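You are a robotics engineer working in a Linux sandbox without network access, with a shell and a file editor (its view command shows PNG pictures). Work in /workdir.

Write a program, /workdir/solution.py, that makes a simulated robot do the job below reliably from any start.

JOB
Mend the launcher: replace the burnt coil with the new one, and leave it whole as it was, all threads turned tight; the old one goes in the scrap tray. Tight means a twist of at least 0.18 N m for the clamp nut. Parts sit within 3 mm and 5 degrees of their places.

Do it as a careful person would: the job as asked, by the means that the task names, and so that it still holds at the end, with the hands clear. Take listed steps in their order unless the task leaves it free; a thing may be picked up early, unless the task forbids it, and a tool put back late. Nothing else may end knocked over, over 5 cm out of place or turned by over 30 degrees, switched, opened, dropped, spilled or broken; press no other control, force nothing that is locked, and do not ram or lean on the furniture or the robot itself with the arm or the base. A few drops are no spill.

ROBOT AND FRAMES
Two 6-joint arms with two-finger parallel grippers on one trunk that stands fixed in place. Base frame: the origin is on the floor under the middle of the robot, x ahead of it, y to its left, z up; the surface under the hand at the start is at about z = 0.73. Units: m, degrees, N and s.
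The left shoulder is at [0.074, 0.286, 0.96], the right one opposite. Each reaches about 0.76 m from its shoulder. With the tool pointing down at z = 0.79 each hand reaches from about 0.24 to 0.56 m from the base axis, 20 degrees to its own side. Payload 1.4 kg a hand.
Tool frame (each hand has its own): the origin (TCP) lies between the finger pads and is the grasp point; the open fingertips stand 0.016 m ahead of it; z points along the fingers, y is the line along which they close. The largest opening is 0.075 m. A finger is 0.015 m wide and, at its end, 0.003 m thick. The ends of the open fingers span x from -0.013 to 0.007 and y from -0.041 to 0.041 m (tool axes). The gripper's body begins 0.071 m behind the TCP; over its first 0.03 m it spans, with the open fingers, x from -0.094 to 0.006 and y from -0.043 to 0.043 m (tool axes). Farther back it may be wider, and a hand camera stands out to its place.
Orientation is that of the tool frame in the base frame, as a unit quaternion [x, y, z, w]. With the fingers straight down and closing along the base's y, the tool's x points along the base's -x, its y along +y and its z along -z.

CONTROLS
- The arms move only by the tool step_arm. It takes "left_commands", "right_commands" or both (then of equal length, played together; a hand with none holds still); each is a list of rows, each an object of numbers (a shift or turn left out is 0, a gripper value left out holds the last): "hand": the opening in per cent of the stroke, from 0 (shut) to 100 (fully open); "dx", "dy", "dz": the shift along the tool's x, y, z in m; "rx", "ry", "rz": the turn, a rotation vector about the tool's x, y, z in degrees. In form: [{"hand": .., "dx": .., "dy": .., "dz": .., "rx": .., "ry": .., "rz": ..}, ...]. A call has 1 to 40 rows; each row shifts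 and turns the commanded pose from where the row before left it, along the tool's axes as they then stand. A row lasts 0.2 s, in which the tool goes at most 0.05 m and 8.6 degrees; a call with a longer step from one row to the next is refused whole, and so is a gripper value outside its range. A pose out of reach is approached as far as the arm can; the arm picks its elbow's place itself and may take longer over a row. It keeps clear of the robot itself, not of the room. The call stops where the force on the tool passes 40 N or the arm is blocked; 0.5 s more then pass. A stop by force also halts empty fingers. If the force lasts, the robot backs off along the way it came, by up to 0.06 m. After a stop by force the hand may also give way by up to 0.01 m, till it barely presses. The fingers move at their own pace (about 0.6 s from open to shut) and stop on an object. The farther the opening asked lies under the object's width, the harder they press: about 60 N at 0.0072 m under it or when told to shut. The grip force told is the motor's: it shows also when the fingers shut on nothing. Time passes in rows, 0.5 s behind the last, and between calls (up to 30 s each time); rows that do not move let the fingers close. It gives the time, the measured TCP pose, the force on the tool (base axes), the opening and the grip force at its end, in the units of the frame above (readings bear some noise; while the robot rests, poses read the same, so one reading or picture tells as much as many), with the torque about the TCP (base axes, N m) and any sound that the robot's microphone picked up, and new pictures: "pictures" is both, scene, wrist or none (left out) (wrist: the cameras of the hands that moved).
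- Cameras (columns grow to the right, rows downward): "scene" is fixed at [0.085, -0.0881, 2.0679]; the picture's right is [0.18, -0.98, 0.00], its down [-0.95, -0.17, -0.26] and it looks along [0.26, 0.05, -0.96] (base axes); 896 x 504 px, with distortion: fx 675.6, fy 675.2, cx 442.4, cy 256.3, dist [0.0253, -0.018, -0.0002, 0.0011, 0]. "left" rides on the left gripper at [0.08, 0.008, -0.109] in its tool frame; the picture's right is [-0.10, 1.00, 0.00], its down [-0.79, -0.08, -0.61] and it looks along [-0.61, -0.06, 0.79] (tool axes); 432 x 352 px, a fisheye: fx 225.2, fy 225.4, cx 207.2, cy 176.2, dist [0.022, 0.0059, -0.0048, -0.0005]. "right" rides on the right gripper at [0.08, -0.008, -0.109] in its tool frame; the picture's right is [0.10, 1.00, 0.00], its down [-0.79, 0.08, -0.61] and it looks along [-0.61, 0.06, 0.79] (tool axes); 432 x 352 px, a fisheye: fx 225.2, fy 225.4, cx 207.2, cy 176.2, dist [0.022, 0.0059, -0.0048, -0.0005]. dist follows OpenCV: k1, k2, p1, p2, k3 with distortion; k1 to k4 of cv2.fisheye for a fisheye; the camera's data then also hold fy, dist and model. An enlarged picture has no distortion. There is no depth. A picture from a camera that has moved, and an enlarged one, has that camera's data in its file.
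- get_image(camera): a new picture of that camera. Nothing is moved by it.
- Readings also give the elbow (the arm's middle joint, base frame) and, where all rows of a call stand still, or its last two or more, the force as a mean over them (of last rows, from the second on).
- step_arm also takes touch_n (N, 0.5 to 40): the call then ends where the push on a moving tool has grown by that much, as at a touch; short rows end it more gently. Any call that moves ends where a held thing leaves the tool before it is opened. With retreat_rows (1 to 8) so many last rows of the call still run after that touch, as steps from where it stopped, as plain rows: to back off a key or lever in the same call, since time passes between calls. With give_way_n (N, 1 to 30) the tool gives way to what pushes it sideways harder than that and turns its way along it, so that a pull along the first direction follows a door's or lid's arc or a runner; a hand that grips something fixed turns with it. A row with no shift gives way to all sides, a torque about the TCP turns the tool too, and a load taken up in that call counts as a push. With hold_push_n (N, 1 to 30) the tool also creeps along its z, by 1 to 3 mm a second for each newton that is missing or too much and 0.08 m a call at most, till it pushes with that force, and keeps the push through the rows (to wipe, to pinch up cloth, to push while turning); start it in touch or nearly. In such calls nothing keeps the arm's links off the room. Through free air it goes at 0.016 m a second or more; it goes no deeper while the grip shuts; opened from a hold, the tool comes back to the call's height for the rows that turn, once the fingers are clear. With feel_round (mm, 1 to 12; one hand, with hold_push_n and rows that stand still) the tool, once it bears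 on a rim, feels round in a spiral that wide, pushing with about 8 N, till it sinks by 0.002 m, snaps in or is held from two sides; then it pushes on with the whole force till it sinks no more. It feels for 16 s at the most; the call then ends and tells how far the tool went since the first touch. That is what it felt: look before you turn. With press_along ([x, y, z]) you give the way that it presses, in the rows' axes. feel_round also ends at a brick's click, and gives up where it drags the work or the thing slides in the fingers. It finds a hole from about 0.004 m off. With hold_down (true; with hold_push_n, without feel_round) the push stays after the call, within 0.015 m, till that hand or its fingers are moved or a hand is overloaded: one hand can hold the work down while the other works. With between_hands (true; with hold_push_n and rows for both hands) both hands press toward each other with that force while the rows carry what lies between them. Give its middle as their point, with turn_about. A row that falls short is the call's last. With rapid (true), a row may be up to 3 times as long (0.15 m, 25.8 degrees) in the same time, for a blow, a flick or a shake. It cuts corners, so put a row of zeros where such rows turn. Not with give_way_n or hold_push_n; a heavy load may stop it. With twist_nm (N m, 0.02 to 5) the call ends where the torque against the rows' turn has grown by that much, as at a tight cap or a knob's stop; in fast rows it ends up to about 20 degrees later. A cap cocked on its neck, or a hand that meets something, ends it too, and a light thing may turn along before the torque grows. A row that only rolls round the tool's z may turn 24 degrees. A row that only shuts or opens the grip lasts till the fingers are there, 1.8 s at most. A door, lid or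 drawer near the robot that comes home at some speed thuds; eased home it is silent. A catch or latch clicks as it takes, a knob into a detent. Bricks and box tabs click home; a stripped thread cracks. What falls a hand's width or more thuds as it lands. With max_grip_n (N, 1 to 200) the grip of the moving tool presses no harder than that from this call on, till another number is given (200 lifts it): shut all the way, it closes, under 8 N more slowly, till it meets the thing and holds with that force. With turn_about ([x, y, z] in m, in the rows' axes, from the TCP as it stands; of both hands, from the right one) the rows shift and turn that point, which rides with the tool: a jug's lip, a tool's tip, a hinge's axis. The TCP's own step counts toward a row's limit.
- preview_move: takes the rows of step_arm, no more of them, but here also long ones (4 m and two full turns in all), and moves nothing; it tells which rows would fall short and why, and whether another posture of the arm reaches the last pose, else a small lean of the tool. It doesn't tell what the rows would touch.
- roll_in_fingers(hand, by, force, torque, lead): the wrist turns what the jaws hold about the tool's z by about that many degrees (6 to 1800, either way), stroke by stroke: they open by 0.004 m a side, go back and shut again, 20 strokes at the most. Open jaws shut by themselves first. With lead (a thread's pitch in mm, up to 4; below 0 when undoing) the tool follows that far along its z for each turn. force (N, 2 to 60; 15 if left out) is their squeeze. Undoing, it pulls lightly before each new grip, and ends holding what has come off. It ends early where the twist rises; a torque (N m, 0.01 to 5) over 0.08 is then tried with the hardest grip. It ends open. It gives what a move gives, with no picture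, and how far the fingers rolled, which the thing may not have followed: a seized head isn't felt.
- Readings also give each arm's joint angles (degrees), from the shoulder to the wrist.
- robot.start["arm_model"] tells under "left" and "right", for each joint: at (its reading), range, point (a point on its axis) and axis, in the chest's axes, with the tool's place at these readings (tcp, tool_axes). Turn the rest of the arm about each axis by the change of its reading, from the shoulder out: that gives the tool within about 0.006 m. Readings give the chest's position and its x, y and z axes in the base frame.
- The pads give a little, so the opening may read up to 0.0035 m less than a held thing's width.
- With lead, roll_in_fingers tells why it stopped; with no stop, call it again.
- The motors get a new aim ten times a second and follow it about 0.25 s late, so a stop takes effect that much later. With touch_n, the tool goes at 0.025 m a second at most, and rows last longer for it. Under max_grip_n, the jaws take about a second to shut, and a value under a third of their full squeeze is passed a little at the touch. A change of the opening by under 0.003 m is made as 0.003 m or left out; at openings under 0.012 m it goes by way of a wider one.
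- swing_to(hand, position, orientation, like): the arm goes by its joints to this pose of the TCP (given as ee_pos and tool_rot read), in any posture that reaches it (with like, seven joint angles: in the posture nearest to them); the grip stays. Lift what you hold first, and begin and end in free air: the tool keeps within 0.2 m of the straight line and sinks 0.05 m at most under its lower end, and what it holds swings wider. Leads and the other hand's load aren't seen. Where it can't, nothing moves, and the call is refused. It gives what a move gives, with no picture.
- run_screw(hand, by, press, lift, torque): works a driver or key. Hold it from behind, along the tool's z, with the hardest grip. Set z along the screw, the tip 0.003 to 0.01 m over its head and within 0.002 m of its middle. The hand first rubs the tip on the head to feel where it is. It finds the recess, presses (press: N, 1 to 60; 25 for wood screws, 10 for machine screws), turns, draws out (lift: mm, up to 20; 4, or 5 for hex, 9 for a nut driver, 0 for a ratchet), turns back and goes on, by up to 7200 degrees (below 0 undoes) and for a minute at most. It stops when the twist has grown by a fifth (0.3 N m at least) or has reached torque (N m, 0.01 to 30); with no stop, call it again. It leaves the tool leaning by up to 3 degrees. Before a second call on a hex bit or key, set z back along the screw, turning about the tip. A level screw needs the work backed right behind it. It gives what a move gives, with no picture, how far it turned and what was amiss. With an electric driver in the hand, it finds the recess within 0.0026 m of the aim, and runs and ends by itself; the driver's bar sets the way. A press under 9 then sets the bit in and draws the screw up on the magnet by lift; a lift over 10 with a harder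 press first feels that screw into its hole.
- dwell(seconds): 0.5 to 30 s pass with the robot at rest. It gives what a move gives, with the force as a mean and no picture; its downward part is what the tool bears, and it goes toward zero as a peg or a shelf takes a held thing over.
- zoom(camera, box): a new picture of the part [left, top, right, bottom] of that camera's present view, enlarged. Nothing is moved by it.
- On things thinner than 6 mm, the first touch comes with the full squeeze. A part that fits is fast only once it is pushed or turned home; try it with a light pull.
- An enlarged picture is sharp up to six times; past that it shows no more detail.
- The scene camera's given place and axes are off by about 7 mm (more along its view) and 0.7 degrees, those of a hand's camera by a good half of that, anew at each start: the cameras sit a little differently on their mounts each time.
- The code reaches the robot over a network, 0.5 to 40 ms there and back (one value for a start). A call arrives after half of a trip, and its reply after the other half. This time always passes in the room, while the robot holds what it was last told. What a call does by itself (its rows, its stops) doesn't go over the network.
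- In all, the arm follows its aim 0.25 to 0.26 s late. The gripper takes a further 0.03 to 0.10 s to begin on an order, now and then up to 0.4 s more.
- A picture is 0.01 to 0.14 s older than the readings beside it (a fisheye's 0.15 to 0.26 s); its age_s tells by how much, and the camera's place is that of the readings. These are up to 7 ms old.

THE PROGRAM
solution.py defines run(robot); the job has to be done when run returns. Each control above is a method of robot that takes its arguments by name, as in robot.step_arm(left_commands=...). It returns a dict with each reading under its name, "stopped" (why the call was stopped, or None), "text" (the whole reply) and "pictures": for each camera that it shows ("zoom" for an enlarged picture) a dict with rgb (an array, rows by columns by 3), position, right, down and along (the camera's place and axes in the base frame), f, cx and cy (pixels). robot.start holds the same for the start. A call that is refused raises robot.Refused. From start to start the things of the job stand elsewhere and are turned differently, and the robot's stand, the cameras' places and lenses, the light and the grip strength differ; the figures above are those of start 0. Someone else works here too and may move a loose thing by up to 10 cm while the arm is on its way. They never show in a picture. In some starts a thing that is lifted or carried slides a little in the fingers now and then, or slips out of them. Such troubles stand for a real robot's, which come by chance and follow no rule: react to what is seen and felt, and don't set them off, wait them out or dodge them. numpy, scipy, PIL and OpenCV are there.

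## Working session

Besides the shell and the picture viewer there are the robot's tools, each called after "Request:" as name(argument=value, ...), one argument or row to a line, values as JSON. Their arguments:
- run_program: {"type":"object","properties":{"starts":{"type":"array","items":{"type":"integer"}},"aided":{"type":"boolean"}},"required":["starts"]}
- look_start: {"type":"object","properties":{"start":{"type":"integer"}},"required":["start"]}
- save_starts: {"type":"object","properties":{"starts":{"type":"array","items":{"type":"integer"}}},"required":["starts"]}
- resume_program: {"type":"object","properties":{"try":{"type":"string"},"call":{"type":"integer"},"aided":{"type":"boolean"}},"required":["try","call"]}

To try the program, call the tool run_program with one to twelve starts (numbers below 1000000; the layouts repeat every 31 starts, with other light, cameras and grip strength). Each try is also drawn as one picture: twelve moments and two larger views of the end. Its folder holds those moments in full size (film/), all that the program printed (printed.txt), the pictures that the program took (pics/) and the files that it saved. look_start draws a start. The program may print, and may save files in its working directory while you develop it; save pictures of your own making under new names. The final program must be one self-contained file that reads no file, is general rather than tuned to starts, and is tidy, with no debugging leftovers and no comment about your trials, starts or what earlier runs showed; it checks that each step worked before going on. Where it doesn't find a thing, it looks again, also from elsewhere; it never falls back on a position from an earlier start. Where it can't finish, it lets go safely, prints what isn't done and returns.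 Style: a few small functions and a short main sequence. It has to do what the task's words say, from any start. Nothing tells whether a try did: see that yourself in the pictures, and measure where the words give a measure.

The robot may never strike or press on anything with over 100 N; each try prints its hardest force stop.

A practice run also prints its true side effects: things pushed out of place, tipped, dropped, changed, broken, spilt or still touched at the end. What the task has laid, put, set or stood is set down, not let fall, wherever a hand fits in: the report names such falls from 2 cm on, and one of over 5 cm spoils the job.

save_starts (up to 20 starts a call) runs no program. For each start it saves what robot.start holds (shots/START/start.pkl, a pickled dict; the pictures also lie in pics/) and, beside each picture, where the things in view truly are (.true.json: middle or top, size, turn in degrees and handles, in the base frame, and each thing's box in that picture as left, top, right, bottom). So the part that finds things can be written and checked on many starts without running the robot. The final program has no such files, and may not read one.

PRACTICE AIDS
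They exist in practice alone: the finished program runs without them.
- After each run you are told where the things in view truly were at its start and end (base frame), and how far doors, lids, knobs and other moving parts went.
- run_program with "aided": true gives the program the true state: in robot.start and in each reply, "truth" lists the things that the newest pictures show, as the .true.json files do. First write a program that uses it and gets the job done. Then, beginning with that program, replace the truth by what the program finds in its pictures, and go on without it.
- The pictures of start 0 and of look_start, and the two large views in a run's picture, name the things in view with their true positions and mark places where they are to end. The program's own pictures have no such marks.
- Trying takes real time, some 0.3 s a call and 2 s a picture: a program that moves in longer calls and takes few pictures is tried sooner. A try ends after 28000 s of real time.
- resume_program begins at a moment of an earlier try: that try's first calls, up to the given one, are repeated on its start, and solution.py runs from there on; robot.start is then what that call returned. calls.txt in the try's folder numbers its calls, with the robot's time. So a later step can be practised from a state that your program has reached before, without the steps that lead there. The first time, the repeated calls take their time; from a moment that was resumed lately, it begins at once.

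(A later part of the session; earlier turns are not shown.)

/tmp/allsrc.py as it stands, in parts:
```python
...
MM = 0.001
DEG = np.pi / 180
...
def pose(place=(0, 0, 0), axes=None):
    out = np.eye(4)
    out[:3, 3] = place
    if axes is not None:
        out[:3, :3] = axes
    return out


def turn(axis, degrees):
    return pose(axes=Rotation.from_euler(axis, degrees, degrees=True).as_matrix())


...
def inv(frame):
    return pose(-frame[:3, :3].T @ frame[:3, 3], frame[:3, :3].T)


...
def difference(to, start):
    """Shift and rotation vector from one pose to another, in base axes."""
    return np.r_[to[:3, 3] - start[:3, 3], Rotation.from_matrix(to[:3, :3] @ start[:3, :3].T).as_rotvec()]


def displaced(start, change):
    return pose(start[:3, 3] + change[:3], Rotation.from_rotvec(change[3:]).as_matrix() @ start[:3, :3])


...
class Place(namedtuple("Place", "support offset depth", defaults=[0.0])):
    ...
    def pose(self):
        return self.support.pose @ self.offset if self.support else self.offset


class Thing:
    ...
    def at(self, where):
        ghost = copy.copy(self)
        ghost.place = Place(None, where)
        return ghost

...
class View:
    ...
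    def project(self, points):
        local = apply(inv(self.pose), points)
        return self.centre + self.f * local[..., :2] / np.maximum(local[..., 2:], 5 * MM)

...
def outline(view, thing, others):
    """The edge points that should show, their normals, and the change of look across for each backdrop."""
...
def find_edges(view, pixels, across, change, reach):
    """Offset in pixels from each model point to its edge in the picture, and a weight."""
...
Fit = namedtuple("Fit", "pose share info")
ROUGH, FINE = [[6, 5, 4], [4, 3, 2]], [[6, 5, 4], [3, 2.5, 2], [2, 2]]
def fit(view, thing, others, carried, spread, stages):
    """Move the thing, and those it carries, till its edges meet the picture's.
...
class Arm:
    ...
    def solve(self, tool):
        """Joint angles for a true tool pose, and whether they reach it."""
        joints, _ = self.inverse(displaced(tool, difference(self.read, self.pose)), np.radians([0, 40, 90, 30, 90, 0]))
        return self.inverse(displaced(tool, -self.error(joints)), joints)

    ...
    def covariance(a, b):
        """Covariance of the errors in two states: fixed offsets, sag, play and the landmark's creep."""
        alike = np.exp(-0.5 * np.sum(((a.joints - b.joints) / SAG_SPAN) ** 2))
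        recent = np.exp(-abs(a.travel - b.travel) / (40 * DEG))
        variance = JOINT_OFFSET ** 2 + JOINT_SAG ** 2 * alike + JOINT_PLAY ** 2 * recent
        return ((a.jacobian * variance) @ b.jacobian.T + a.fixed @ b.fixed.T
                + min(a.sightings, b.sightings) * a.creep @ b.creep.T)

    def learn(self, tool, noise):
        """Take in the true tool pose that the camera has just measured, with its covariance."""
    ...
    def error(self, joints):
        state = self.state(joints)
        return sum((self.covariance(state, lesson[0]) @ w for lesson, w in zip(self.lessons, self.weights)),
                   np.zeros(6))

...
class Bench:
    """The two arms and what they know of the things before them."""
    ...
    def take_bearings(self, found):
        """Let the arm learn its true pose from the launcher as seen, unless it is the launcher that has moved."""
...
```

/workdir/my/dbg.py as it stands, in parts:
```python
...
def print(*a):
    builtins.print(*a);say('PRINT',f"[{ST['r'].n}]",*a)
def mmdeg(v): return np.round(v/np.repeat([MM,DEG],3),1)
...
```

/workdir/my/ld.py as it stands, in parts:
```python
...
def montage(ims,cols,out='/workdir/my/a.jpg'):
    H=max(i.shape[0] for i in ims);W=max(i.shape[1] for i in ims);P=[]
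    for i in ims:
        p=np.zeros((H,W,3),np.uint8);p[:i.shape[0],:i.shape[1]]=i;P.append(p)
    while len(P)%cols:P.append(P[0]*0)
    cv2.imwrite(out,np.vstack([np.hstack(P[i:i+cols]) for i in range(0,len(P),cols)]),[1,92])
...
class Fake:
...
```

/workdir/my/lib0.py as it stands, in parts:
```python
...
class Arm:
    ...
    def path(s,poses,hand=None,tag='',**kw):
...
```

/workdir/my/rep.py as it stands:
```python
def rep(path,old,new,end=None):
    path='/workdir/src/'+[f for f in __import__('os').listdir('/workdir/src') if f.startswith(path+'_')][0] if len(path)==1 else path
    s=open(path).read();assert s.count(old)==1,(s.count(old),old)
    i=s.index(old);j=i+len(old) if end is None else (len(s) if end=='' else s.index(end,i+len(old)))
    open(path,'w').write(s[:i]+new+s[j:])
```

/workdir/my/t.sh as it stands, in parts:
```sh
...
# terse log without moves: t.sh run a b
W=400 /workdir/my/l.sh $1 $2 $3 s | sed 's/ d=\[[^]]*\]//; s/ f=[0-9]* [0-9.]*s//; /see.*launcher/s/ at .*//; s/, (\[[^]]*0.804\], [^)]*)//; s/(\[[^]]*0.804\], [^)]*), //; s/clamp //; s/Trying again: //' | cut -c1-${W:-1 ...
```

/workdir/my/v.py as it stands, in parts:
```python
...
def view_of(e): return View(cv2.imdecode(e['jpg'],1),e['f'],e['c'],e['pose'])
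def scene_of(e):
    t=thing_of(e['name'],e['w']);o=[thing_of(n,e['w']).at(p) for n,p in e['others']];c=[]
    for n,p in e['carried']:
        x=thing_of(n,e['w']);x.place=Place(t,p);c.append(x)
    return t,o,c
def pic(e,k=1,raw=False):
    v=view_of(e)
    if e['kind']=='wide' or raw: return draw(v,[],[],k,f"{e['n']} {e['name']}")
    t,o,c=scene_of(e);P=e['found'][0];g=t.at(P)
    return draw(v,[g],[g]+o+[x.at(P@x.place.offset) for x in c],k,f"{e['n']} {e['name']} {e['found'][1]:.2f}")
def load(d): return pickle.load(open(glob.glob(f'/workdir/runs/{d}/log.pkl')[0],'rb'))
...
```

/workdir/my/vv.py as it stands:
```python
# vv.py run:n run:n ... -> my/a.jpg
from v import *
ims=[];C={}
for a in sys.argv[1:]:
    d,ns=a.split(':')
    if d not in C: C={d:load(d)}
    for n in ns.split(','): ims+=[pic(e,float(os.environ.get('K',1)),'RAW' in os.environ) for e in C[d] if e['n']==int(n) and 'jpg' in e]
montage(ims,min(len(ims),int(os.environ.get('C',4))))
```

View /workdir/my/a.jpg

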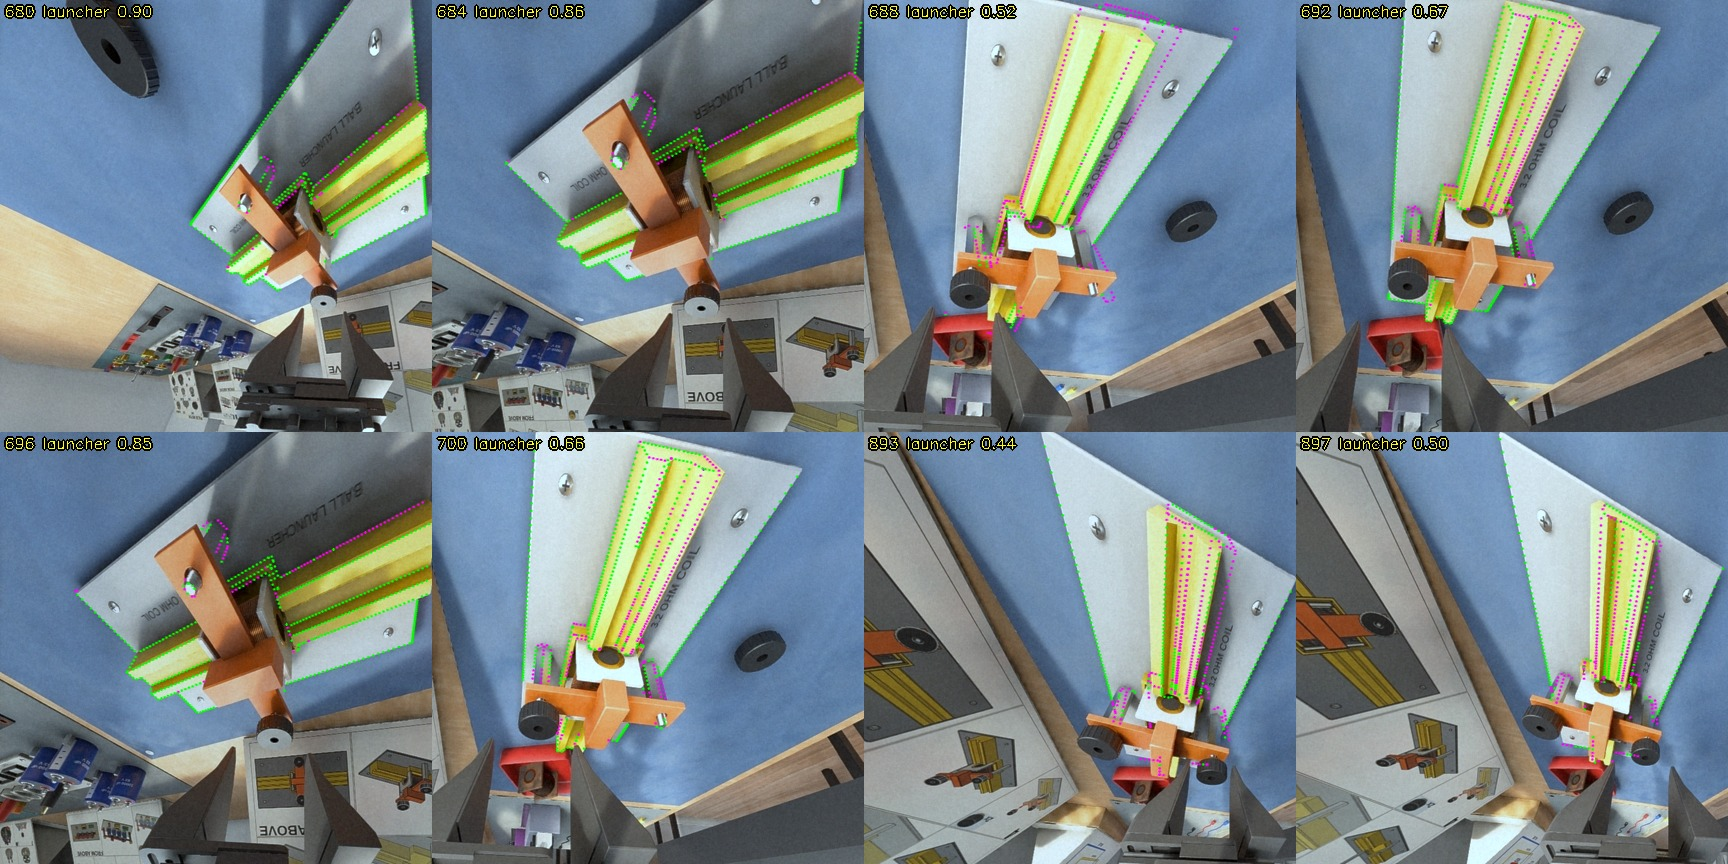

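```bash
cd /workdir/my; cat > t2.py <<'E'
from v import *
def parts(v,t,P,o,c):
    pts,a,ch=outline(v,t.at(P),o+[x.at(P@x.place.offset) for x in c]);m,w=find_edges(v,v.project(pts),a,ch,2)
    ok=(w>.1)&(abs(m)<1);cr=~ch[:,0].any(axis=1);return f"[col {ok[~cr].mean():.2f}/{(~cr).sum()} cr {ok[cr].mean():.2f}/{cr.sum()}]"
ims=[]
for e in load('027_start117'):
    if e['kind']=='see' and e['name']=='launcher' and e['found'][1]<.75 and e['n']<975:
        t,o,c=scene_of(e);v=view_of(e);G=e['guesses'][0]
        print(e['n'],f"{e['found'][1]:.2f}",mmdeg(difference(e['found'][0],G)),parts(v,t,e['found'][0],o,c))
        for sp,st in (((10,5),FINE),((10,5),FINE[1:]),((3,.3),FINE)):
            f=fit(v,t.at(G),o,c,sp,st);print('     ',sp,len(st),f"{f.share:.2f}",mmdeg(difference(f.pose,G)),parts(v,t,f.pose,o,c))
            if len(st)==2: e['found']=tuple(f);ims.append(pic(e,1.5))
montage([ims[0],ims[4],ims[5]],3)
E
PYTHONPATH=.:$PYTHONPATH python3 t2.py
```

```text
198 0.73 [ 0.7  0.7  1.3  0.2 -0.1  0.1] [col 0.85/290 cr 0.64/254]
      (10, 5) 3 0.72 [ 0.8  0.6  1.3 -0.  -0.2  0.3] [col 0.86/285 cr 0.63/253]
      (10, 5) 2 0.71 [ 0.7  0.7  1.2  0.4 -0.1 -0. ] [col 0.76/292 cr 0.66/255]
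      (3, 0.3) 3 0.71 [ 0.7  0.7  1.1  0.2 -0.1  0. ] [col 0.77/290 cr 0.69/247]
688 0.52 [ 3.1 -4.4 14.9  2.7 -8.3 -1.3] [col 0.26/256 cr 0.77/244]
      (10, 5) 3 0.64 [-1.   0.6 -1.6  0.4  1.6  0.1] [col 0.72/299 cr 0.57/301]
      (10, 5) 2 0.72 [-0.8  0.4 -0.3  0.3  0.2 -0. ] [col 0.79/293 cr 0.66/261]
      (3, 0.3) 3 0.72 [-0.8  0.4 -0.3  0.2  0.1  0. ] [col 0.77/296 cr 0.65/260]
692 0.67 [-0.7  1.3 -0.3  0.6  1.4  0.1] [col 0.75/318 cr 0.61/336]
      (10, 5) 3 0.66 [-0.7  1.3 -0.4  0.7  1.5  0.1] [col 0.74/319 cr 0.61/338]
      (10, 5) 2 0.66 [-0.7  1.3 -0.3  0.5  1.4  0.1] [col 0.74/323 cr 0.62/336]
      (3, 0.3) 3 0.71 [-0.6  1.1  0.5  0.2  0.1 -0.1] [col 0.77/323 cr 0.68/299]
700 0.66 [-0.7 -0.1 -1.1  0.2  1.2 -0. ] [col 0.71/305 cr 0.60/302]
      (10, 5) 3 0.66 [-0.7 -0.1 -1.2  0.2  1.2 -0. ] [col 0.71/306 cr 0.61/296]
      (10, 5) 2 0.66 [-0.8 -0.1 -1.1  0.1  1.1  0. ] [col 0.71/308 cr 0.65/293]
      (3, 0.3) 3 0.71 [-0.7 -0.3 -0.2  0.  -0.1 -0.2] [col 0.77/297 cr 0.66/265]
721 0.75 [-0.4 -0.4  0.7 -0.5 -0.2  0.2] [col 0.89/221 cr 0.61/195]
      (10, 5) 3 0.74 [-0.3 -0.4  0.7 -0.4 -0.2  0.1] [col 0.90/218 cr 0.62/194]
      (10, 5) 2 0.74 [-0.3 -0.4  0.8 -0.4 -0.2  0.1] [col 0.88/220 cr 0.63/193]
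      (3, 0.3) 3 0.75 [-0.3 -0.3  0.8 -0.2 -0.1  0.1] [col 0.89/215 cr 0.62/191]
873 0.71 [-0.5  1.2  0.2  0.3 -0.2  0.1] [col 0.62/273 cr 0.79/388]
      (10, 5) 3 0.71 [-0.5  1.2  0.2  0.3 -0.2  0.1] [col 0.62/272 cr 0.80/390]
      (10, 5) 2 0.71 [-0.5  1.2  0.2  0.3 -0.2  0.1] [col 0.62/271 cr 0.79/389]
      (3, 0.3) 3 0.71 [-0.5  1.2  0.2  0.3 -0.2  0. ] [col 0.62/273 cr 0.79/389]
893 0.44 [-2.7 -1.8 -0.3  0.3 -8.3 -0. ] [col 0.60/240 cr 0.30/264]
      (10, 5) 3 0.72 [-0.2  0.5  0.1  0.3 -0.3  0. ] [col 0.71/234 cr 0.76/274]
      (10, 5) 2 0.72 [-0.2  0.5  0.1  0.3 -0.3  0. ] [col 0.71/235 cr 0.75/276]
      (3, 0.3) 3 0.71 [-0.2  0.5  0.1  0.2 -0.2  0. ] [col 0.71/234 cr 0.74/275]
897 0.50 [-2.1  1.4 -0.1  0.1 -5.  -0.1] [col 0.54/228 cr 0.50/202]
      (10, 5) 3 0.74 [-1.1  1.4  0.8  0.3 -0.3  0.1] [col 0.77/228 cr 0.75/258]
      (10, 5) 2 0.70 [-1.3  0.7  1.   0.5 -0.4  0.2] [col 0.73/231 cr 0.71/259]
      (3, 0.3) 3 0.74 [-1.1  1.4  0.8  0.2 -0.3  0.1] [col 0.76/225 cr 0.74/257]
910 0.74 [-0.1 -0.1  0.   0.2 -0.2 -0.1] [col 0.61/272 cr 0.82/393]
      (10, 5) 3 0.72 [-0.1 -0.  -0.   0.2 -0.2 -0.1] [col 0.62/272 cr 0.82/394]
      (10, 5) 2 0.73 [-0.1 -0.  -0.   0.2 -0.2 -0.1] [col 0.62/273 cr 0.83/390]
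      (3, 0.3) 3 0.72 [-0.1 -0.  -0.   0.2 -0.2 -0.1] [col 0.61/274 cr 0.82/393]
930 0.42 [-2.5  0.1 -0.3 -1.1 -8.  -0.6] [col 0.58/236 cr 0.32/255]
      (10, 5) 3 0.72 [-0.1  0.7  0.2  0.3 -0.3  0. ] [col 0.71/237 cr 0.75/275]
      (10, 5) 2 0.73 [-0.1  0.7  0.2  0.3 -0.3  0. ] [col 0.71/236 cr 0.76/276]
      (3, 0.3) 3 0.72 [-0.1  0.6  0.2  0.2 -0.2 -0. ] [col 0.72/237 cr 0.75/275]
934 0.51 [-0.9  0.7  0.2  0.2 -5.  -0.2] [col 0.58/225 cr 0.47/206]
      (10, 5) 3 0.73 [ 0.2  0.8  0.9  0.4 -0.5 -0.1] [col 0.75/230 cr 0.73/262]
      (10, 5) 2 0.73 [ 0.2  0.8  0.9  0.4 -0.5 -0.1] [col 0.76/230 cr 0.73/262]
      (3, 0.3) 3 0.72 [ 0.1  0.7  0.9  0.2 -0.3 -0.1] [col 0.74/231 cr 0.72/259]
947 0.71 [-0.3  1.   0.1  0.3 -0.2 -0. ] [col 0.62/275 cr 0.76/380]
      (10, 5) 3 0.69 [-0.3  1.   0.1  0.3 -0.2 -0. ] [col 0.63/275 cr 0.77/382]
      (10, 5) 2 0.70 [-0.3  1.   0.1  0.3 -0.2 -0. ] [col 0.62/274 cr 0.76/381]
      (3, 0.3) 3 0.71 [-0.3  1.   0.1  0.2 -0.2 -0.1] [col 0.64/272 cr 0.76/382]
967 0.44 [-2.7 -0.1 -0.4  0.4 -8.3 -0. ] [col 0.62/235 cr 0.29/259]
      (10, 5) 3 0.70 [-0.2 -0.   0.   0.3 -0.2  0. ] [col 0.70/232 cr 0.73/277]
      (10, 5) 2 0.71 [-0.2 -0.   0.   0.3 -0.2 -0. ] [col 0.70/233 cr 0.73/275]
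      (3, 0.3) 3 0.71 [-0.2 -0.1 -0.   0.2 -0.2 -0. ] [col 0.70/230 cr 0.74/279]
971 0.51 [-1.1  0.2 -0.1 -0.1 -5.3 -0.2] [col 0.58/226 cr 0.48/204]
      (10, 5) 3 0.68 [-0.1  0.3  0.9  0.3 -0.4 -0. ] [col 0.68/231 cr 0.73/255]
      (10, 5) 2 0.68 [-0.1  0.3  0.9  0.3 -0.4 -0. ] [col 0.68/231 cr 0.73/256]
      (3, 0.3) 3 0.68 [-0.1  0.3  0.9  0.2 -0.3 -0. ] [col 0.67/228 cr 0.72/253]
```

View /workdir/my/a.jpg

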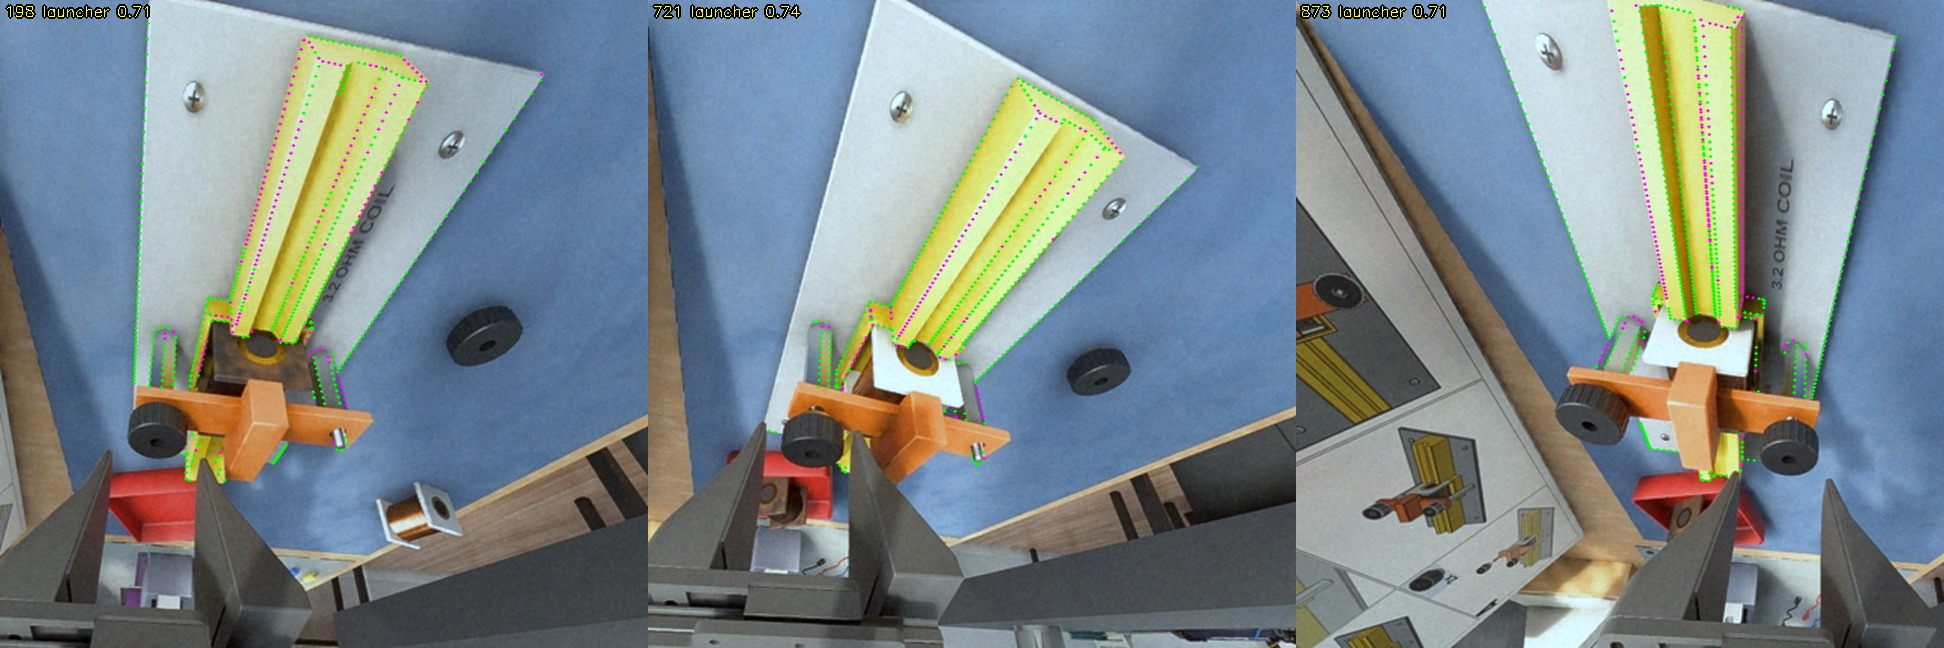

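```bash
cd /workdir; for s in 94 101 121 123; do echo == $s; grep -v "^   " runs/027_start$s/log.txt | grep -B3 -A4 "PRINT.*again" | sed 's/  */ /g; s/\[ /[/g; s/ \]/]/g; s/ f=[0-9]* [0-9.]*s//; /see.*launcher/s/ at .*//' | cut -c1-130; done
```

```text
== 94
 -> right hold 0 [515.8 -76.3 33.5] h=2 tilt=0.0 0.1s
approach[427] new coil 
 see[432] new coil 0.24 g=19 d=[-16.2 10.6 10. 1. 1.4 -58.8] at [365.1 140.3 34.2] h=10 tilt=1.7 
PRINT [432] Trying again: the new coil is not where it was.
back_off[432]
 see[436] new coil 0.26 g=19 d=[-19.9 11. 16.5 -1.2 0.1 -68.6] at [361.4 140.7 40.7] h=0 tilt=0.7 
 see[443] hand 0.96 g=1 d=[3.3 1.2 2.7 -0.2 -1. 0.4] at [281.5 120.6 261.9] h=0 tilt=169.1 
 see[444] launcher 0.92 g=1 d=[-22.3 -4.4 -10.6 0.4 1.5 -5.8]
== 101
 see[379] burnt coil 0.73 g=1 d=[0.1 0.1 0.7 -0.1 0.4 -0.2] at [508.7 -65.6 34.2] h=-0 tilt=0.5 
grasp[385] burnt coil 
bring[396] [299.8 60.8 26.6] h=-45 tilt=0.0
PRINT [397] Trying again: the right arm: stopped in row 13 (right hand): the held thing left the tool.
back_off[397]
 see[401] burnt coil 0.33 g=19 d=[5.2 2.3 3.4 -2. -0.4 97.8] at [345.9 37.8 26.] h=62 tilt=1.8 
 see[405] launcher 0.90 g=1 d=[0.9 -1.2 -0.3 -0. 0.2 -0.1]
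 see[406] burnt coil 0.43 g=19 d=[19.3 -9. 2.5 0. -1.5 50.2] at [359.9 26.5 25.1] h=14 tilt=1.4 
--
approach[408] burnt coil 
 see[413] launcher 0.85 g=1 d=[0.9 0. -1.3 0.1 1. -0.]
 see[414] burnt coil 0.19 g=19 d=[8.7 -9.2 7.4 0.1 -1.3 12.7] at [380. 20.3 32.] h=27 tilt=1.0 
PRINT [414] Trying again: the burnt coil is not where it was.
back_off[414]
 see[418] burnt coil 0.19 g=19 d=[5.8 -8.9 12.1 -0.2 -0.7 11.9] at [377.1 20.6 36.7] h=26 tilt=0.4 
 see[422] launcher 0.89 g=1 d=[-0.4 -0.4 -0.3 0. 0.2 -0.]
 see[423] burnt coil 0.28 g=19 d=[6.2 -16.1 -3.3 0.4 1.1 1.2] at [377.5 13.4 21.3] h=16 tilt=1.6 
--
bring[452] [299.8 60.8 26.6] h=-45 tilt=0.0
 see[456] burnt coil 0.84 g=5 d=[-0. -0.7 0.1 0.3 0.4 -0.] at [299.9 60.3 56.3] h=-45 tilt=0.7 
 see[457] scrap tray 0.52 g=1 d=[-2.2 4.3 -1.8 0. 3. 0.] at [297.6 65.1 -1.8] h=63 tilt=3.0 
PRINT [457] Trying again: the scrap tray is not where it was.
back_off[457]
 see[461] scrap tray 0.57 g=1 d=[-3.6 5. -1.6 0.3 2.8 -0.3] at [296.2 65.8 -1.6] h=63 tilt=2.8 
 see[462] burnt coil 0.75 g=5 d=[0. -0. -0.3 -0.3 -0.3 0.1] at [300.3 60. 77.9] h=-45 tilt=0.4 
bring[462] [295.3 66.5 26.6] h=-45 tilt=0.0
== 121
 -> right hold 0 [455.4 -102.9 33.5] h=4 tilt=0.0 0.1s
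approach[425] new coil 
 see[430] new coil 0.92 g=19 d=[-9.6 -2.8 1.2 -0.8 0.1 -0.5] at [242.4 -88. 25.8] h=142 tilt=0.9 
PRINT [430] Trying again: the new coil can no longer be gripped as planned.
back_off[430]
 see[434] new coil 0.87 g=19 d=[0.8 0.1 0.4 -0.3 -0.3 0.2] at [243.2 -87.9 26.3] h=142 tilt=0.6 
plan[434] new coil 
 -> right hold 2 [455.4 -102.9 33.5] h=4 tilt=0.0 0.1s
--
 -> right hold 0 [447.8 -114.9 69.9] h=4 tilt=0.0 0.1s
approach[504] clamp bridge 
 see[509] clamp bridge 0.15 g=49 d=[-10.2 0.5 -0.4 -0.9 -9.8 93.4] at [378.2 -291.6 14.8] h=94 tilt=8.5 
PRINT [509] Trying again: the clamp bridge is not where it was.
back_off[509]
 see[513] clamp bridge 0.17 g=49 d=[-7.9 -24.4 3.2 -2.5 -135.3 -117.4] at [380.4 -316.5 18.4] h=-15 tilt=98.0 
 see[517] launcher 0.90 g=1 d=[-2.2 -2. 0.1 -0.3 0.4 0.5]
 see[518] clamp bridge 0.12 g=49 d=[-5.5 4.3 -13.3 125.9 127.8 -0.] at [382.9 -287.8 2.] h=-89 tilt=179.4 
--
approach[594] clamp nut 
 see[599] launcher 0.96 g=1 d=[-10.1 -13.1 -0. -0.3 0.4 -0.7]
 see[600] clamp nut 0.48 g=27 d=[-11.6 -11. 4.6 0. -177.2 2.] at [331. -207.8 14.9] h=0 tilt=176.6 
PRINT [600] Trying again: the clamp nut is not where it was.
back_off[600]
 see[604] clamp nut 0.85 g=27 d=[-11.4 -10.9 -0.7 -0.6 0.6 0.] at [331.3 -207.7 9.6] h=0 tilt=0.8 
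start_thread[604] clamp nut [491. -111.5 77.9] h=3 tilt=0.0
 see[605] clamp nut 0.88 g=27 d=[-0.1 -0.1 0.1 -0. -0. 0.] at [331.1 -207.7 9.7] h=0 tilt=0.7 
--
 see[793] launcher 0.96 g=1 d=[-0.2 0.6 -0.3 -0. 0.1 0.1]
 see[804] clamp nut 0.95 g=5 d=[-0.2 -0.2 -0. 0. -0.1 -0.] at [400.4 -116.7 79.2] h=3 tilt=0.5 
 see[805] launcher 0.97 g=1 d=[-0.4 -0.9 -0.7 -0.1 0. -0.]
PRINT [805] Trying again: the clamp nut did not go down into its place.
back_off[805]
start_thread[807] clamp nut [399.1 -117. 77.9] h=3 tilt=0.0
 see[809] launcher 0.97 g=1 d=[1. 0.6 1.1 0. -0.1 -0.1]
 see[810] clamp nut 0.87 g=5 d=[0. 0. -0. -0.1 0.4 0.] at [399. -117. 102.1] h=4 tilt=0.5 
== 123
approach[691] clamp nut 
 see[696] launcher 0.92 g=1 d=[-1.5 -1.7 -1.1 -0. -0. 0.1]
 see[697] clamp nut 0.00 g=27 d=[0. 0. 0. 0. 0. 0.] at [326.6 -214.8 9.4] h=-0 tilt=2.3 
PRINT [697] Trying again: the clamp nut is not where it was.
back_off[697]
 see[701] clamp nut 0.00 g=27 d=[0. 0. 0. 0. 0. 0.] at [326.6 -214.8 9.4] h=-0 tilt=2.3 
 see[705] launcher 0.93 g=1 d=[0.9 1.3 0.4 0. -0. 0.2]
 see[706] clamp nut 0.00 g=27 d=[0. 0. 0. 0. 0. 0.] at [326.6 -214.8 9.4] h=-0 tilt=2.3 
```

```bash
cd /workdir; grep "see.*launcher" runs/027_start121/log.txt | sed 's/  */ /g; s/\[ /[/g; s/ \]/]/g; s/ f=[0-9]* [0-9.]*s//' | python3 -c "
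import sys,re
for l in sys.stdin:
    d=list(map(float,re.search(r'd=\[([^]]*)',l).group(1).split()))
    if max(map(abs,d[:3]))>3.5: print(l.strip())
"; python3 - <<'E'
import re,glob,collections,numpy as np
S=collections.defaultdict(list)
for f in sorted(glob.glob('/workdir/runs/027_*/log.txt')):
    for l in open(f):
        m=re.match(r'  see\[(\d+)\] ([a-z ]+) ([\d.]+) g',l)
        if m: S[m[2]].append((float(m[3]),f.split('/')[3][9:]+':'+m[1]))
for k,v in S.items():
    g=sorted(x for x in v if x[0]>=.4 and not x[1].startswith('117'));print(k,len(v),np.percentile([x[0] for x in g],[10,50]),g[:9])
E
```

```text
see[9] launcher 0.77 g=12 d=[2.3 -1.5 6.3 1.5 -2.7 4.2] at [474.1 -98.3 6.3] h=4 tilt=3.1
see[29] launcher 0.94 g=1 d=[4.6 -32.6 18.9 -3.2 -1.1 -3.6] at [467. -138. 18.9] h=1 tilt=3.4
see[38] launcher 0.92 g=1 d=[-17.9 -11.8 -6.4 -1.3 0.3 -0.] at [444.4 -117.2 -6.4] h=4 tilt=1.3
see[44] launcher 0.92 g=1 d=[13.9 0.4 -1.6 -0.3 -0.2 -0.] at [458.3 -116.8 -1.6] h=4 tilt=0.4
see[51] launcher 0.84 g=1 d=[6.1 9.3 0.2 -0.1 -0.1 -0.1] at [464.4 -107.5 0.2] h=4 tilt=0.1
see[59] launcher 0.96 g=1 d=[-3.3 16.2 0.5 -0. 0.5 -0.2] at [455. -100.6 0.5] h=4 tilt=0.5
see[66] launcher 0.95 g=1 d=[-8.1 -13.3 -1.9 -0.7 1.5 -0.2] at [446.9 -113.9 -1.9] h=4 tilt=1.7
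see[70] launcher 0.87 g=1 d=[9.1 6. 5.2 0.4 -1.7 -0.1] at [456. -108. 5.2] h=4 tilt=1.7
see[180] launcher 0.92 g=1 d=[-4.6 3.5 6.4 0.1 0.2 -0.1] at [442.3 -110.5 6.4] h=4 tilt=0.2
see[184] launcher 0.81 g=1 d=[7.5 -5.5 -1.6 -0.3 -0.6 0.] at [454.4 -119.5 -1.6] h=4 tilt=0.7
see[188] launcher 0.91 g=1 d=[7.3 -4.3 0.5 -0.4 -0.8 -0.] at [454.2 -118.2 0.5] h=4 tilt=0.9
see[312] launcher 0.92 g=1 d=[-1.9 3.8 -1.9 -0.1 0.9 0.4] at [445.1 -110.2 -1.9] h=4 tilt=0.9
see[366] launcher 0.93 g=1 d=[-8.2 -2.5 -1.7 -0.7 0.7 -0.3] at [438.8 -116.4 -1.7] h=3 tilt=1.0
see[424] launcher 0.89 g=1 d=[8.4 11. 0. 0.5 0.2 0.3] at [455.4 -102.9 0.] h=4 tilt=0.5
see[465] launcher 0.89 g=1 d=[-7.6 -12. 0.4 -0.2 -0. -0.6] at [447.8 -114.9 0.4] h=4 tilt=0.2
see[592] launcher 0.95 g=1 d=[7.4 13.7 0.6 0.4 0. 0.7] at [455.2 -101.2 0.6] h=4 tilt=0.4
see[599] launcher 0.96 g=1 d=[-10.1 -13.1 -0. -0.3 0.4 -0.7] at [445. -114.3 -0.] h=3 tilt=0.5
hand 22 [0.788 0.84 ] [(0.55, '120:455'), (0.78, '110:29'), (0.79, '101:7'), (0.79, '108:7'), (0.8, '123:7'), (0.81, '108:438'), (0.81, '121:7'), (0.82, '110:7'), (0.84, '103:7')]
launcher 1092 [0.79 0.9 ] [(0.66, '112:278'), (0.71, '108:1059'), (0.71, '108:971'), (0.71, '108:975'), (0.72, '108:914'), (0.72, '108:926'), (0.72, '108:965'), (0.72, '112:562'), (0.72, '120:894')]
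scrap tray 26 [0.713 0.84 ] [(0.52, '101:457'), (0.57, '101:461'), (0.71, '103:358'), (0.72, '101:467'), (0.73, '108:405'), (0.74, '94:404'), (0.76, '93:342'), (0.78, '98:371'), (0.82, '120:413')]
new coil 120 [0.758 0.82 ] [(0.7, '108:447'), (0.71, '103:22'), (0.73, '103:462'), (0.73, '120:494'), (0.73, '120:523'), (0.74, '110:430'), (0.74, '112:22'), (0.74, '94:447'), (0.75, '108:444')]
clamp nut 695 [0.85 0.92] [(0.4, '123:715'), (0.46, '123:711'), (0.48, '121:600'), (0.7, '120:803'), (0.7, '123:691'), (0.71, '123:690'), (0.72, '110:664'), (0.72, '110:665'), (0.72, '120:804')]
clamp bridge 124 [0.82 0.87] [(0.64, '110:443'), (0.69, '112:473'), (0.73, '120:541'), (0.73, '94:518'), (0.76, '108:563'), (0.76, '121:520'), (0.78, '103:467'), (0.79, '101:561'), (0.8, '98:471')]
burnt coil 59 [0.72 0.8 ] [(0.43, '101:406'), (0.5, '108:383'), (0.61, '101:375'), (0.61, '120:392'), (0.7, '98:349'), (0.72, '103:357'), (0.73, '101:379'), (0.73, '93:321'), (0.74, '103:332')]
```

```bash
cd /workdir/my; PYTHONPATH=. python3 - <<'E'
from rep import rep
rep('a','''    best = Fit(guesses[0], 0.0, None)
    for _, where in starts[:3 + len(guesses) // 40] + [(0, guesses[0])]:
''','''    where = fit(view, thing.at(guesses[0]), others, carried, (3, 0.3), FINE[:2]).pose
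    best = fit(view, thing.at(where), others, carried, spread, FINE[2:])
    for _, where in starts[:3 + len(guesses) // 40] + [(0, guesses[0])]:
''')
rep('c','''        self.lessons, self.weights, self.sightings = [], [], 0
''','''        self.lessons, self.weights, self.precision, self.sightings = [], [], None, 0
''')
rep('c','''        self.weights = np.linalg.solve(joint, np.concatenate(errors)).reshape(-1, 6)
        self.pose = displaced(self.read, self.error(self.joints))
''','''        self.precision = np.linalg.inv(joint)
        self.weights = (self.precision @ np.concatenate(errors)).reshape(-1, 6)
        self.pose = displaced(self.read, self.error(self.joints))

    def doubt(self):
        """Covariance of the tool's pose as believed, given the lessons so far."""
        state = self.state(self.joints)
        shared = np.hstack([self.covariance(state, lesson[0]) for lesson in self.lessons])
        return self.covariance(state, state) - shared @ self.precision @ shared.T
''')
E
cat > gp.py <<'E'
# replays launcher sightings through the GP with "never moved"; prints surprise
from v import *
from multiprocessing import Pool
def job(r):
    L=load(r);rob=Fake(0);rob.start=L[0]['start'];b=Bench(rob);out=[]
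    for e in L:
        if e['kind']!='see' or e['name']!='launcher' or e['found'][1]<.64: continue
        a=b.arm=b.arms[e['side']];a.read,a.joints,a.travel,a.mount=e['read'],e['q'],e['travel'],e['mount'];a.pose=displaced(a.read,a.error(a.joints))
        f=Fit(a.pose@a.mount@inv(e['pose'])@e['found'][0],e['found'][1],e['found'][2])
        if not a.lessons: b.take_bearings(f);continue
        seen=f.pose@turn('z',0 if f.pose[:3,0]@b.launcher.pose[:3,0]>0 else 180)
        T=np.eye(6);T[:3,3:]=np.cross(np.eye(3),a.pose[:3,3]-seen[:3,3]).T
        d=difference(seen,b.launcher.pose);Ti=np.linalg.inv(T);S=Ti@a.doubt()@Ti.T
        sd=np.sqrt(np.diag(S));out.append((e['n'],len(a.lessons),np.linalg.norm(d[:3])/MM,np.linalg.norm(sd[:3])/MM,np.linalg.norm(d[3:])/DEG,np.linalg.norm(sd[3:])/DEG,f.share))
        T=T@np.kron(np.eye(2),f.pose[:3,:3]);a.learn(b.launcher.pose@inv(seen)@a.pose,4*T@np.linalg.inv(f.info)@T.T)
    return r,np.array(out)
for r,o in Pool(2).map(job,[os.path.basename(d) for a in sys.argv[1:] for d in sorted(glob.glob('/workdir/runs/'+a))]):
    print(r,'median',np.median(o[:,2:6],axis=0),' '.join(f'| {x[0]:.0f}({x[1]:.0f}) {x[2]:.0f}/{x[3]:.1f}mm {x[4]:.1f}/{x[5]:.1f}d' for x in o[np.argsort(-o[:,2])[:4]]))
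E
PYTHONPATH=.:$PYTHONPATH python3 gp.py '027*'; PYTHONPATH=.:$PYTHONPATH python3 vv.py 027_start121:9,38 027_start101:457,461 027_start120:455 027_start108:383 027_start112:278 027_start101:375
```

```text
027_start101 median [0.94 1.67 0.24 0.31] | 315(25) 21/3.7mm 3.2/0.6d | 560(39) 5/4.3mm 0.4/0.5d | 369(28) 4/2.8mm 0.3/0.4d | 154(14) 4/4.3mm 0.8/0.6d
027_start103 median [0.89 1.58 0.21 0.32] | 551(39) 6/1.3mm 0.9/0.3d | 27(5) 5/6.6mm 0.7/1.1d | 466(33) 5/4.6mm 0.4/0.6d | 151(15) 4/3.7mm 0.5/0.6d
027_start108 median [0.85 1.6  0.21 0.31] | 27(5) 9/6.8mm 1.1/1.1d | 637(38) 8/4.7mm 0.7/0.6d | 31(6) 4/8.6mm 0.5/1.3d | 36(7) 4/4.9mm 0.4/0.7d
027_start110 median [0.82 1.55 0.17 0.33] | 528(37) 15/1.6mm 2.7/0.3d | 442(31) 4/3.6mm 0.5/0.5d | 149(13) 3/3.3mm 0.6/0.5d | 14(2) 3/2.3mm 0.4/0.5d
027_start112 median [0.95 1.56 0.29 0.32] | 562(35) 7/1.1mm 2.6/0.3d | 435(1) 6/10.7mm 0.4/1.2d | 27(5) 5/6.6mm 1.7/1.1d | 335(27) 5/3.4mm 0.5/0.5d
027_start117 median [0.79 1.64 0.21 0.31] | 629(43) 14/1.3mm 3.2/0.3d | 37(4) 9/8.4mm 0.5/0.8d | 625(42) 4/2.0mm 0.7/0.4d | 71(9) 4/7.6mm 1.3/1.0d
027_start120 median [1.03 1.62 0.22 0.31] | 495(1) 21/11.8mm 0.3/1.4d | 627(38) 6/1.1mm 2.5/0.2d | 540(32) 3/4.5mm 0.4/0.5d | 167(17) 3/2.2mm 0.3/0.4d
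027_start121 median [0.9  1.58 0.21 0.32] | 38(4) 22/8.2mm 1.3/0.8d | 66(8) 7/6.1mm 1.1/0.9d | 70(9) 5/7.7mm 1.1/1.1d | 312(27) 5/2.7mm 0.9/0.5d
027_start123 median [0.93 1.58 0.2  0.32] | 148(14) 5/5.5mm 0.9/0.7d | 278(24) 5/2.6mm 1.3/0.4d | 548(42) 4/1.1mm 3.2/0.2d | 463(36) 4/3.7mm 0.4/0.5d
027_start93 median [0.86 1.56 0.19 0.33] | 257(23) 19/2.7mm 3.1/0.5d | 584(38) 17/1.3mm 3.6/0.3d | 498(32) 6/4.0mm 0.8/0.5d | 27(5) 3/7.8mm 0.7/1.1d
027_start94 median [0.82 1.6  0.22 0.3 ] | 316(26) 20/4.4mm 2.7/0.7d | 517(35) 6/4.6mm 0.3/0.5d | 372(29) 4/2.8mm 0.2/0.4d | 602(41) 4/1.2mm 1.5/0.3d
027_start98 median [0.89 1.67 0.2  0.31] | 27(5) 6/8.3mm 1.0/1.1d | 282(24) 5/4.3mm 5.0/0.6d | 397(30) 3/4.3mm 0.3/0.5d | 10(1) 3/2.0mm 0.6/0.6d
```

View /workdir/my/a.jpg

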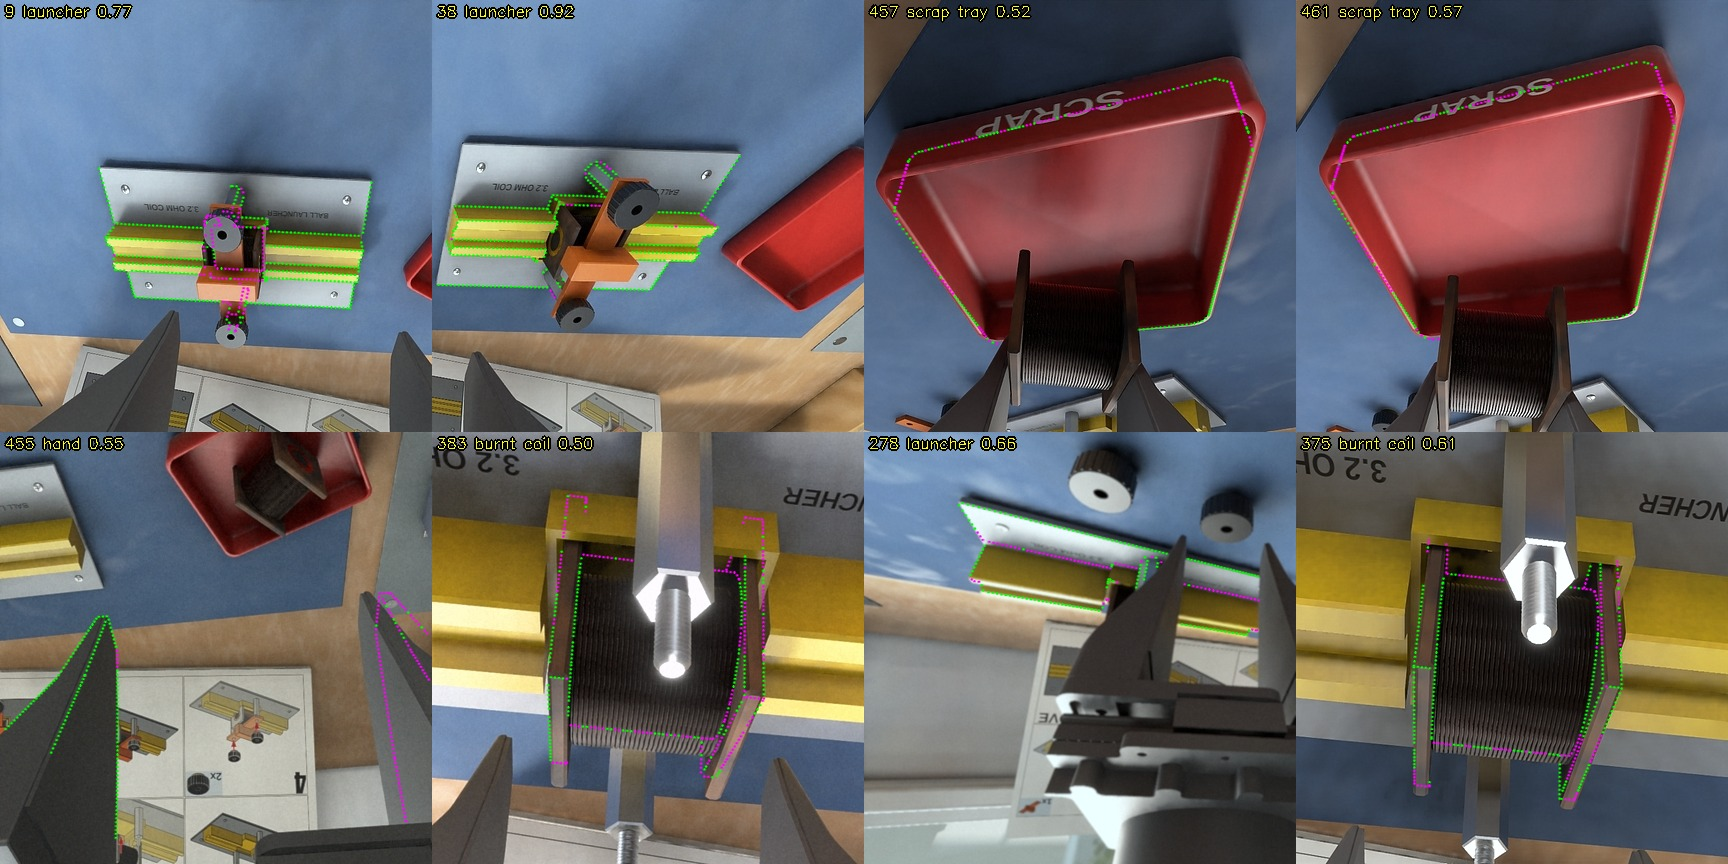

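```bash
cd /workdir/my; PYTHONPATH=.:$PYTHONPATH python3 vv.py 027_start101:315 027_start110:528 027_start117:629 027_start93:257,584 027_start94:316 027_start98:282 027_start112:562; for a in 101:315 110:528 117:629 93:257 93:584 94:316 98:282 112:562; do s=${a%:*}; n=${a#*:}; grep -v "^   " ../runs/027_start$s/log.txt | grep -B1 -A0 "see\[$n\]" | sed 's/  */ /g; s/\[ /[/g' | cut -c1-120; done
```

```text
persist[313] set_aside clamp bridge
 see[315] launcher 0.83 g=1 d=[15.3 12.6 -5.2 0.8 -1.7 2.5] at [523.9 -53.4 -5.2] h=2 tilt=1.9 f=353 0.5s 
 see[525] clamp nut 0.91 g=27 d=[-1.6 0. 3.1 -1. 9.6 0.1] at [332.3 -301.1 9.1] h=0 tilt=0.2 f=1119 0.5s 
 see[528] launcher 0.76 g=1 d=[10.7 8.8 -5.5 1.1 -1.3 2.1] at [463.7 -202.6 -5.5] h=1 tilt=1.7 f=334 0.5s 
 see[626] clamp nut 0.85 g=27 d=[-1.8 -0.9 -0.3 -0.3 -0. -0. ] at [335.2 -105.6 9.5] h=0 tilt=0.2 f=1215 0.6s 
 see[629] launcher 0.76 g=1 d=[9.6 8.3 -5. 1.5 -0.5 2.8] at [465. -4.2 -5. ] h=4 tilt=1.6 f=394 0.5s 
persist[255] set_aside clamp bridge
 see[257] launcher 0.79 g=1 d=[15.1 9. -6.7 1.1 -1.6 2.3] at [475.3 -160.3 -6.7] h=3 tilt=2.0 f=349 0.5s 
 see[581] clamp nut 0.94 g=27 d=[0.6 -0.4 -1.5 -0.4 0.4 0. ] at [339.7 -257.9 9.5] h=0 tilt=0.4 f=1167 0.5s 
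 see[584] launcher 0.74 g=1 d=[14.3 10.2 -4.8 1.3 -1.8 2.8] at [475.1 -158.1 -4.8] h=3 tilt=2.2 f=327 0.5s 
persist[314] set_aside clamp bridge
 see[316] launcher 0.81 g=1 d=[17.4 7.6 -5.8 0.7 -1.3 2.3] at [533.2 -68.4 -5.8] h=5 tilt=1.4 f=360 0.5s 
persist[280] set_aside clamp bridge
 see[282] launcher 0.72 g=1 d=[-1.8 0.9 -4.4 0.3 5. 0.1] at [560.3 -216.6 -4.4] h=1 tilt=5.0 f=292 0.5s 
 see[559] clamp nut 0.85 g=27 d=[-1.1 0.4 -1.1 -0.4 -0.2 0. ] at [337.3 -39.2 9.8] h=0 tilt=0.2 f=1124 0.6s 
 see[562] launcher 0.72 g=1 d=[6.5 -0.6 -2.7 -1.3 -0.8 -2.1] at [465. -72.4 -2.7] h=-5 tilt=1.5 f=298 0.5s 
```

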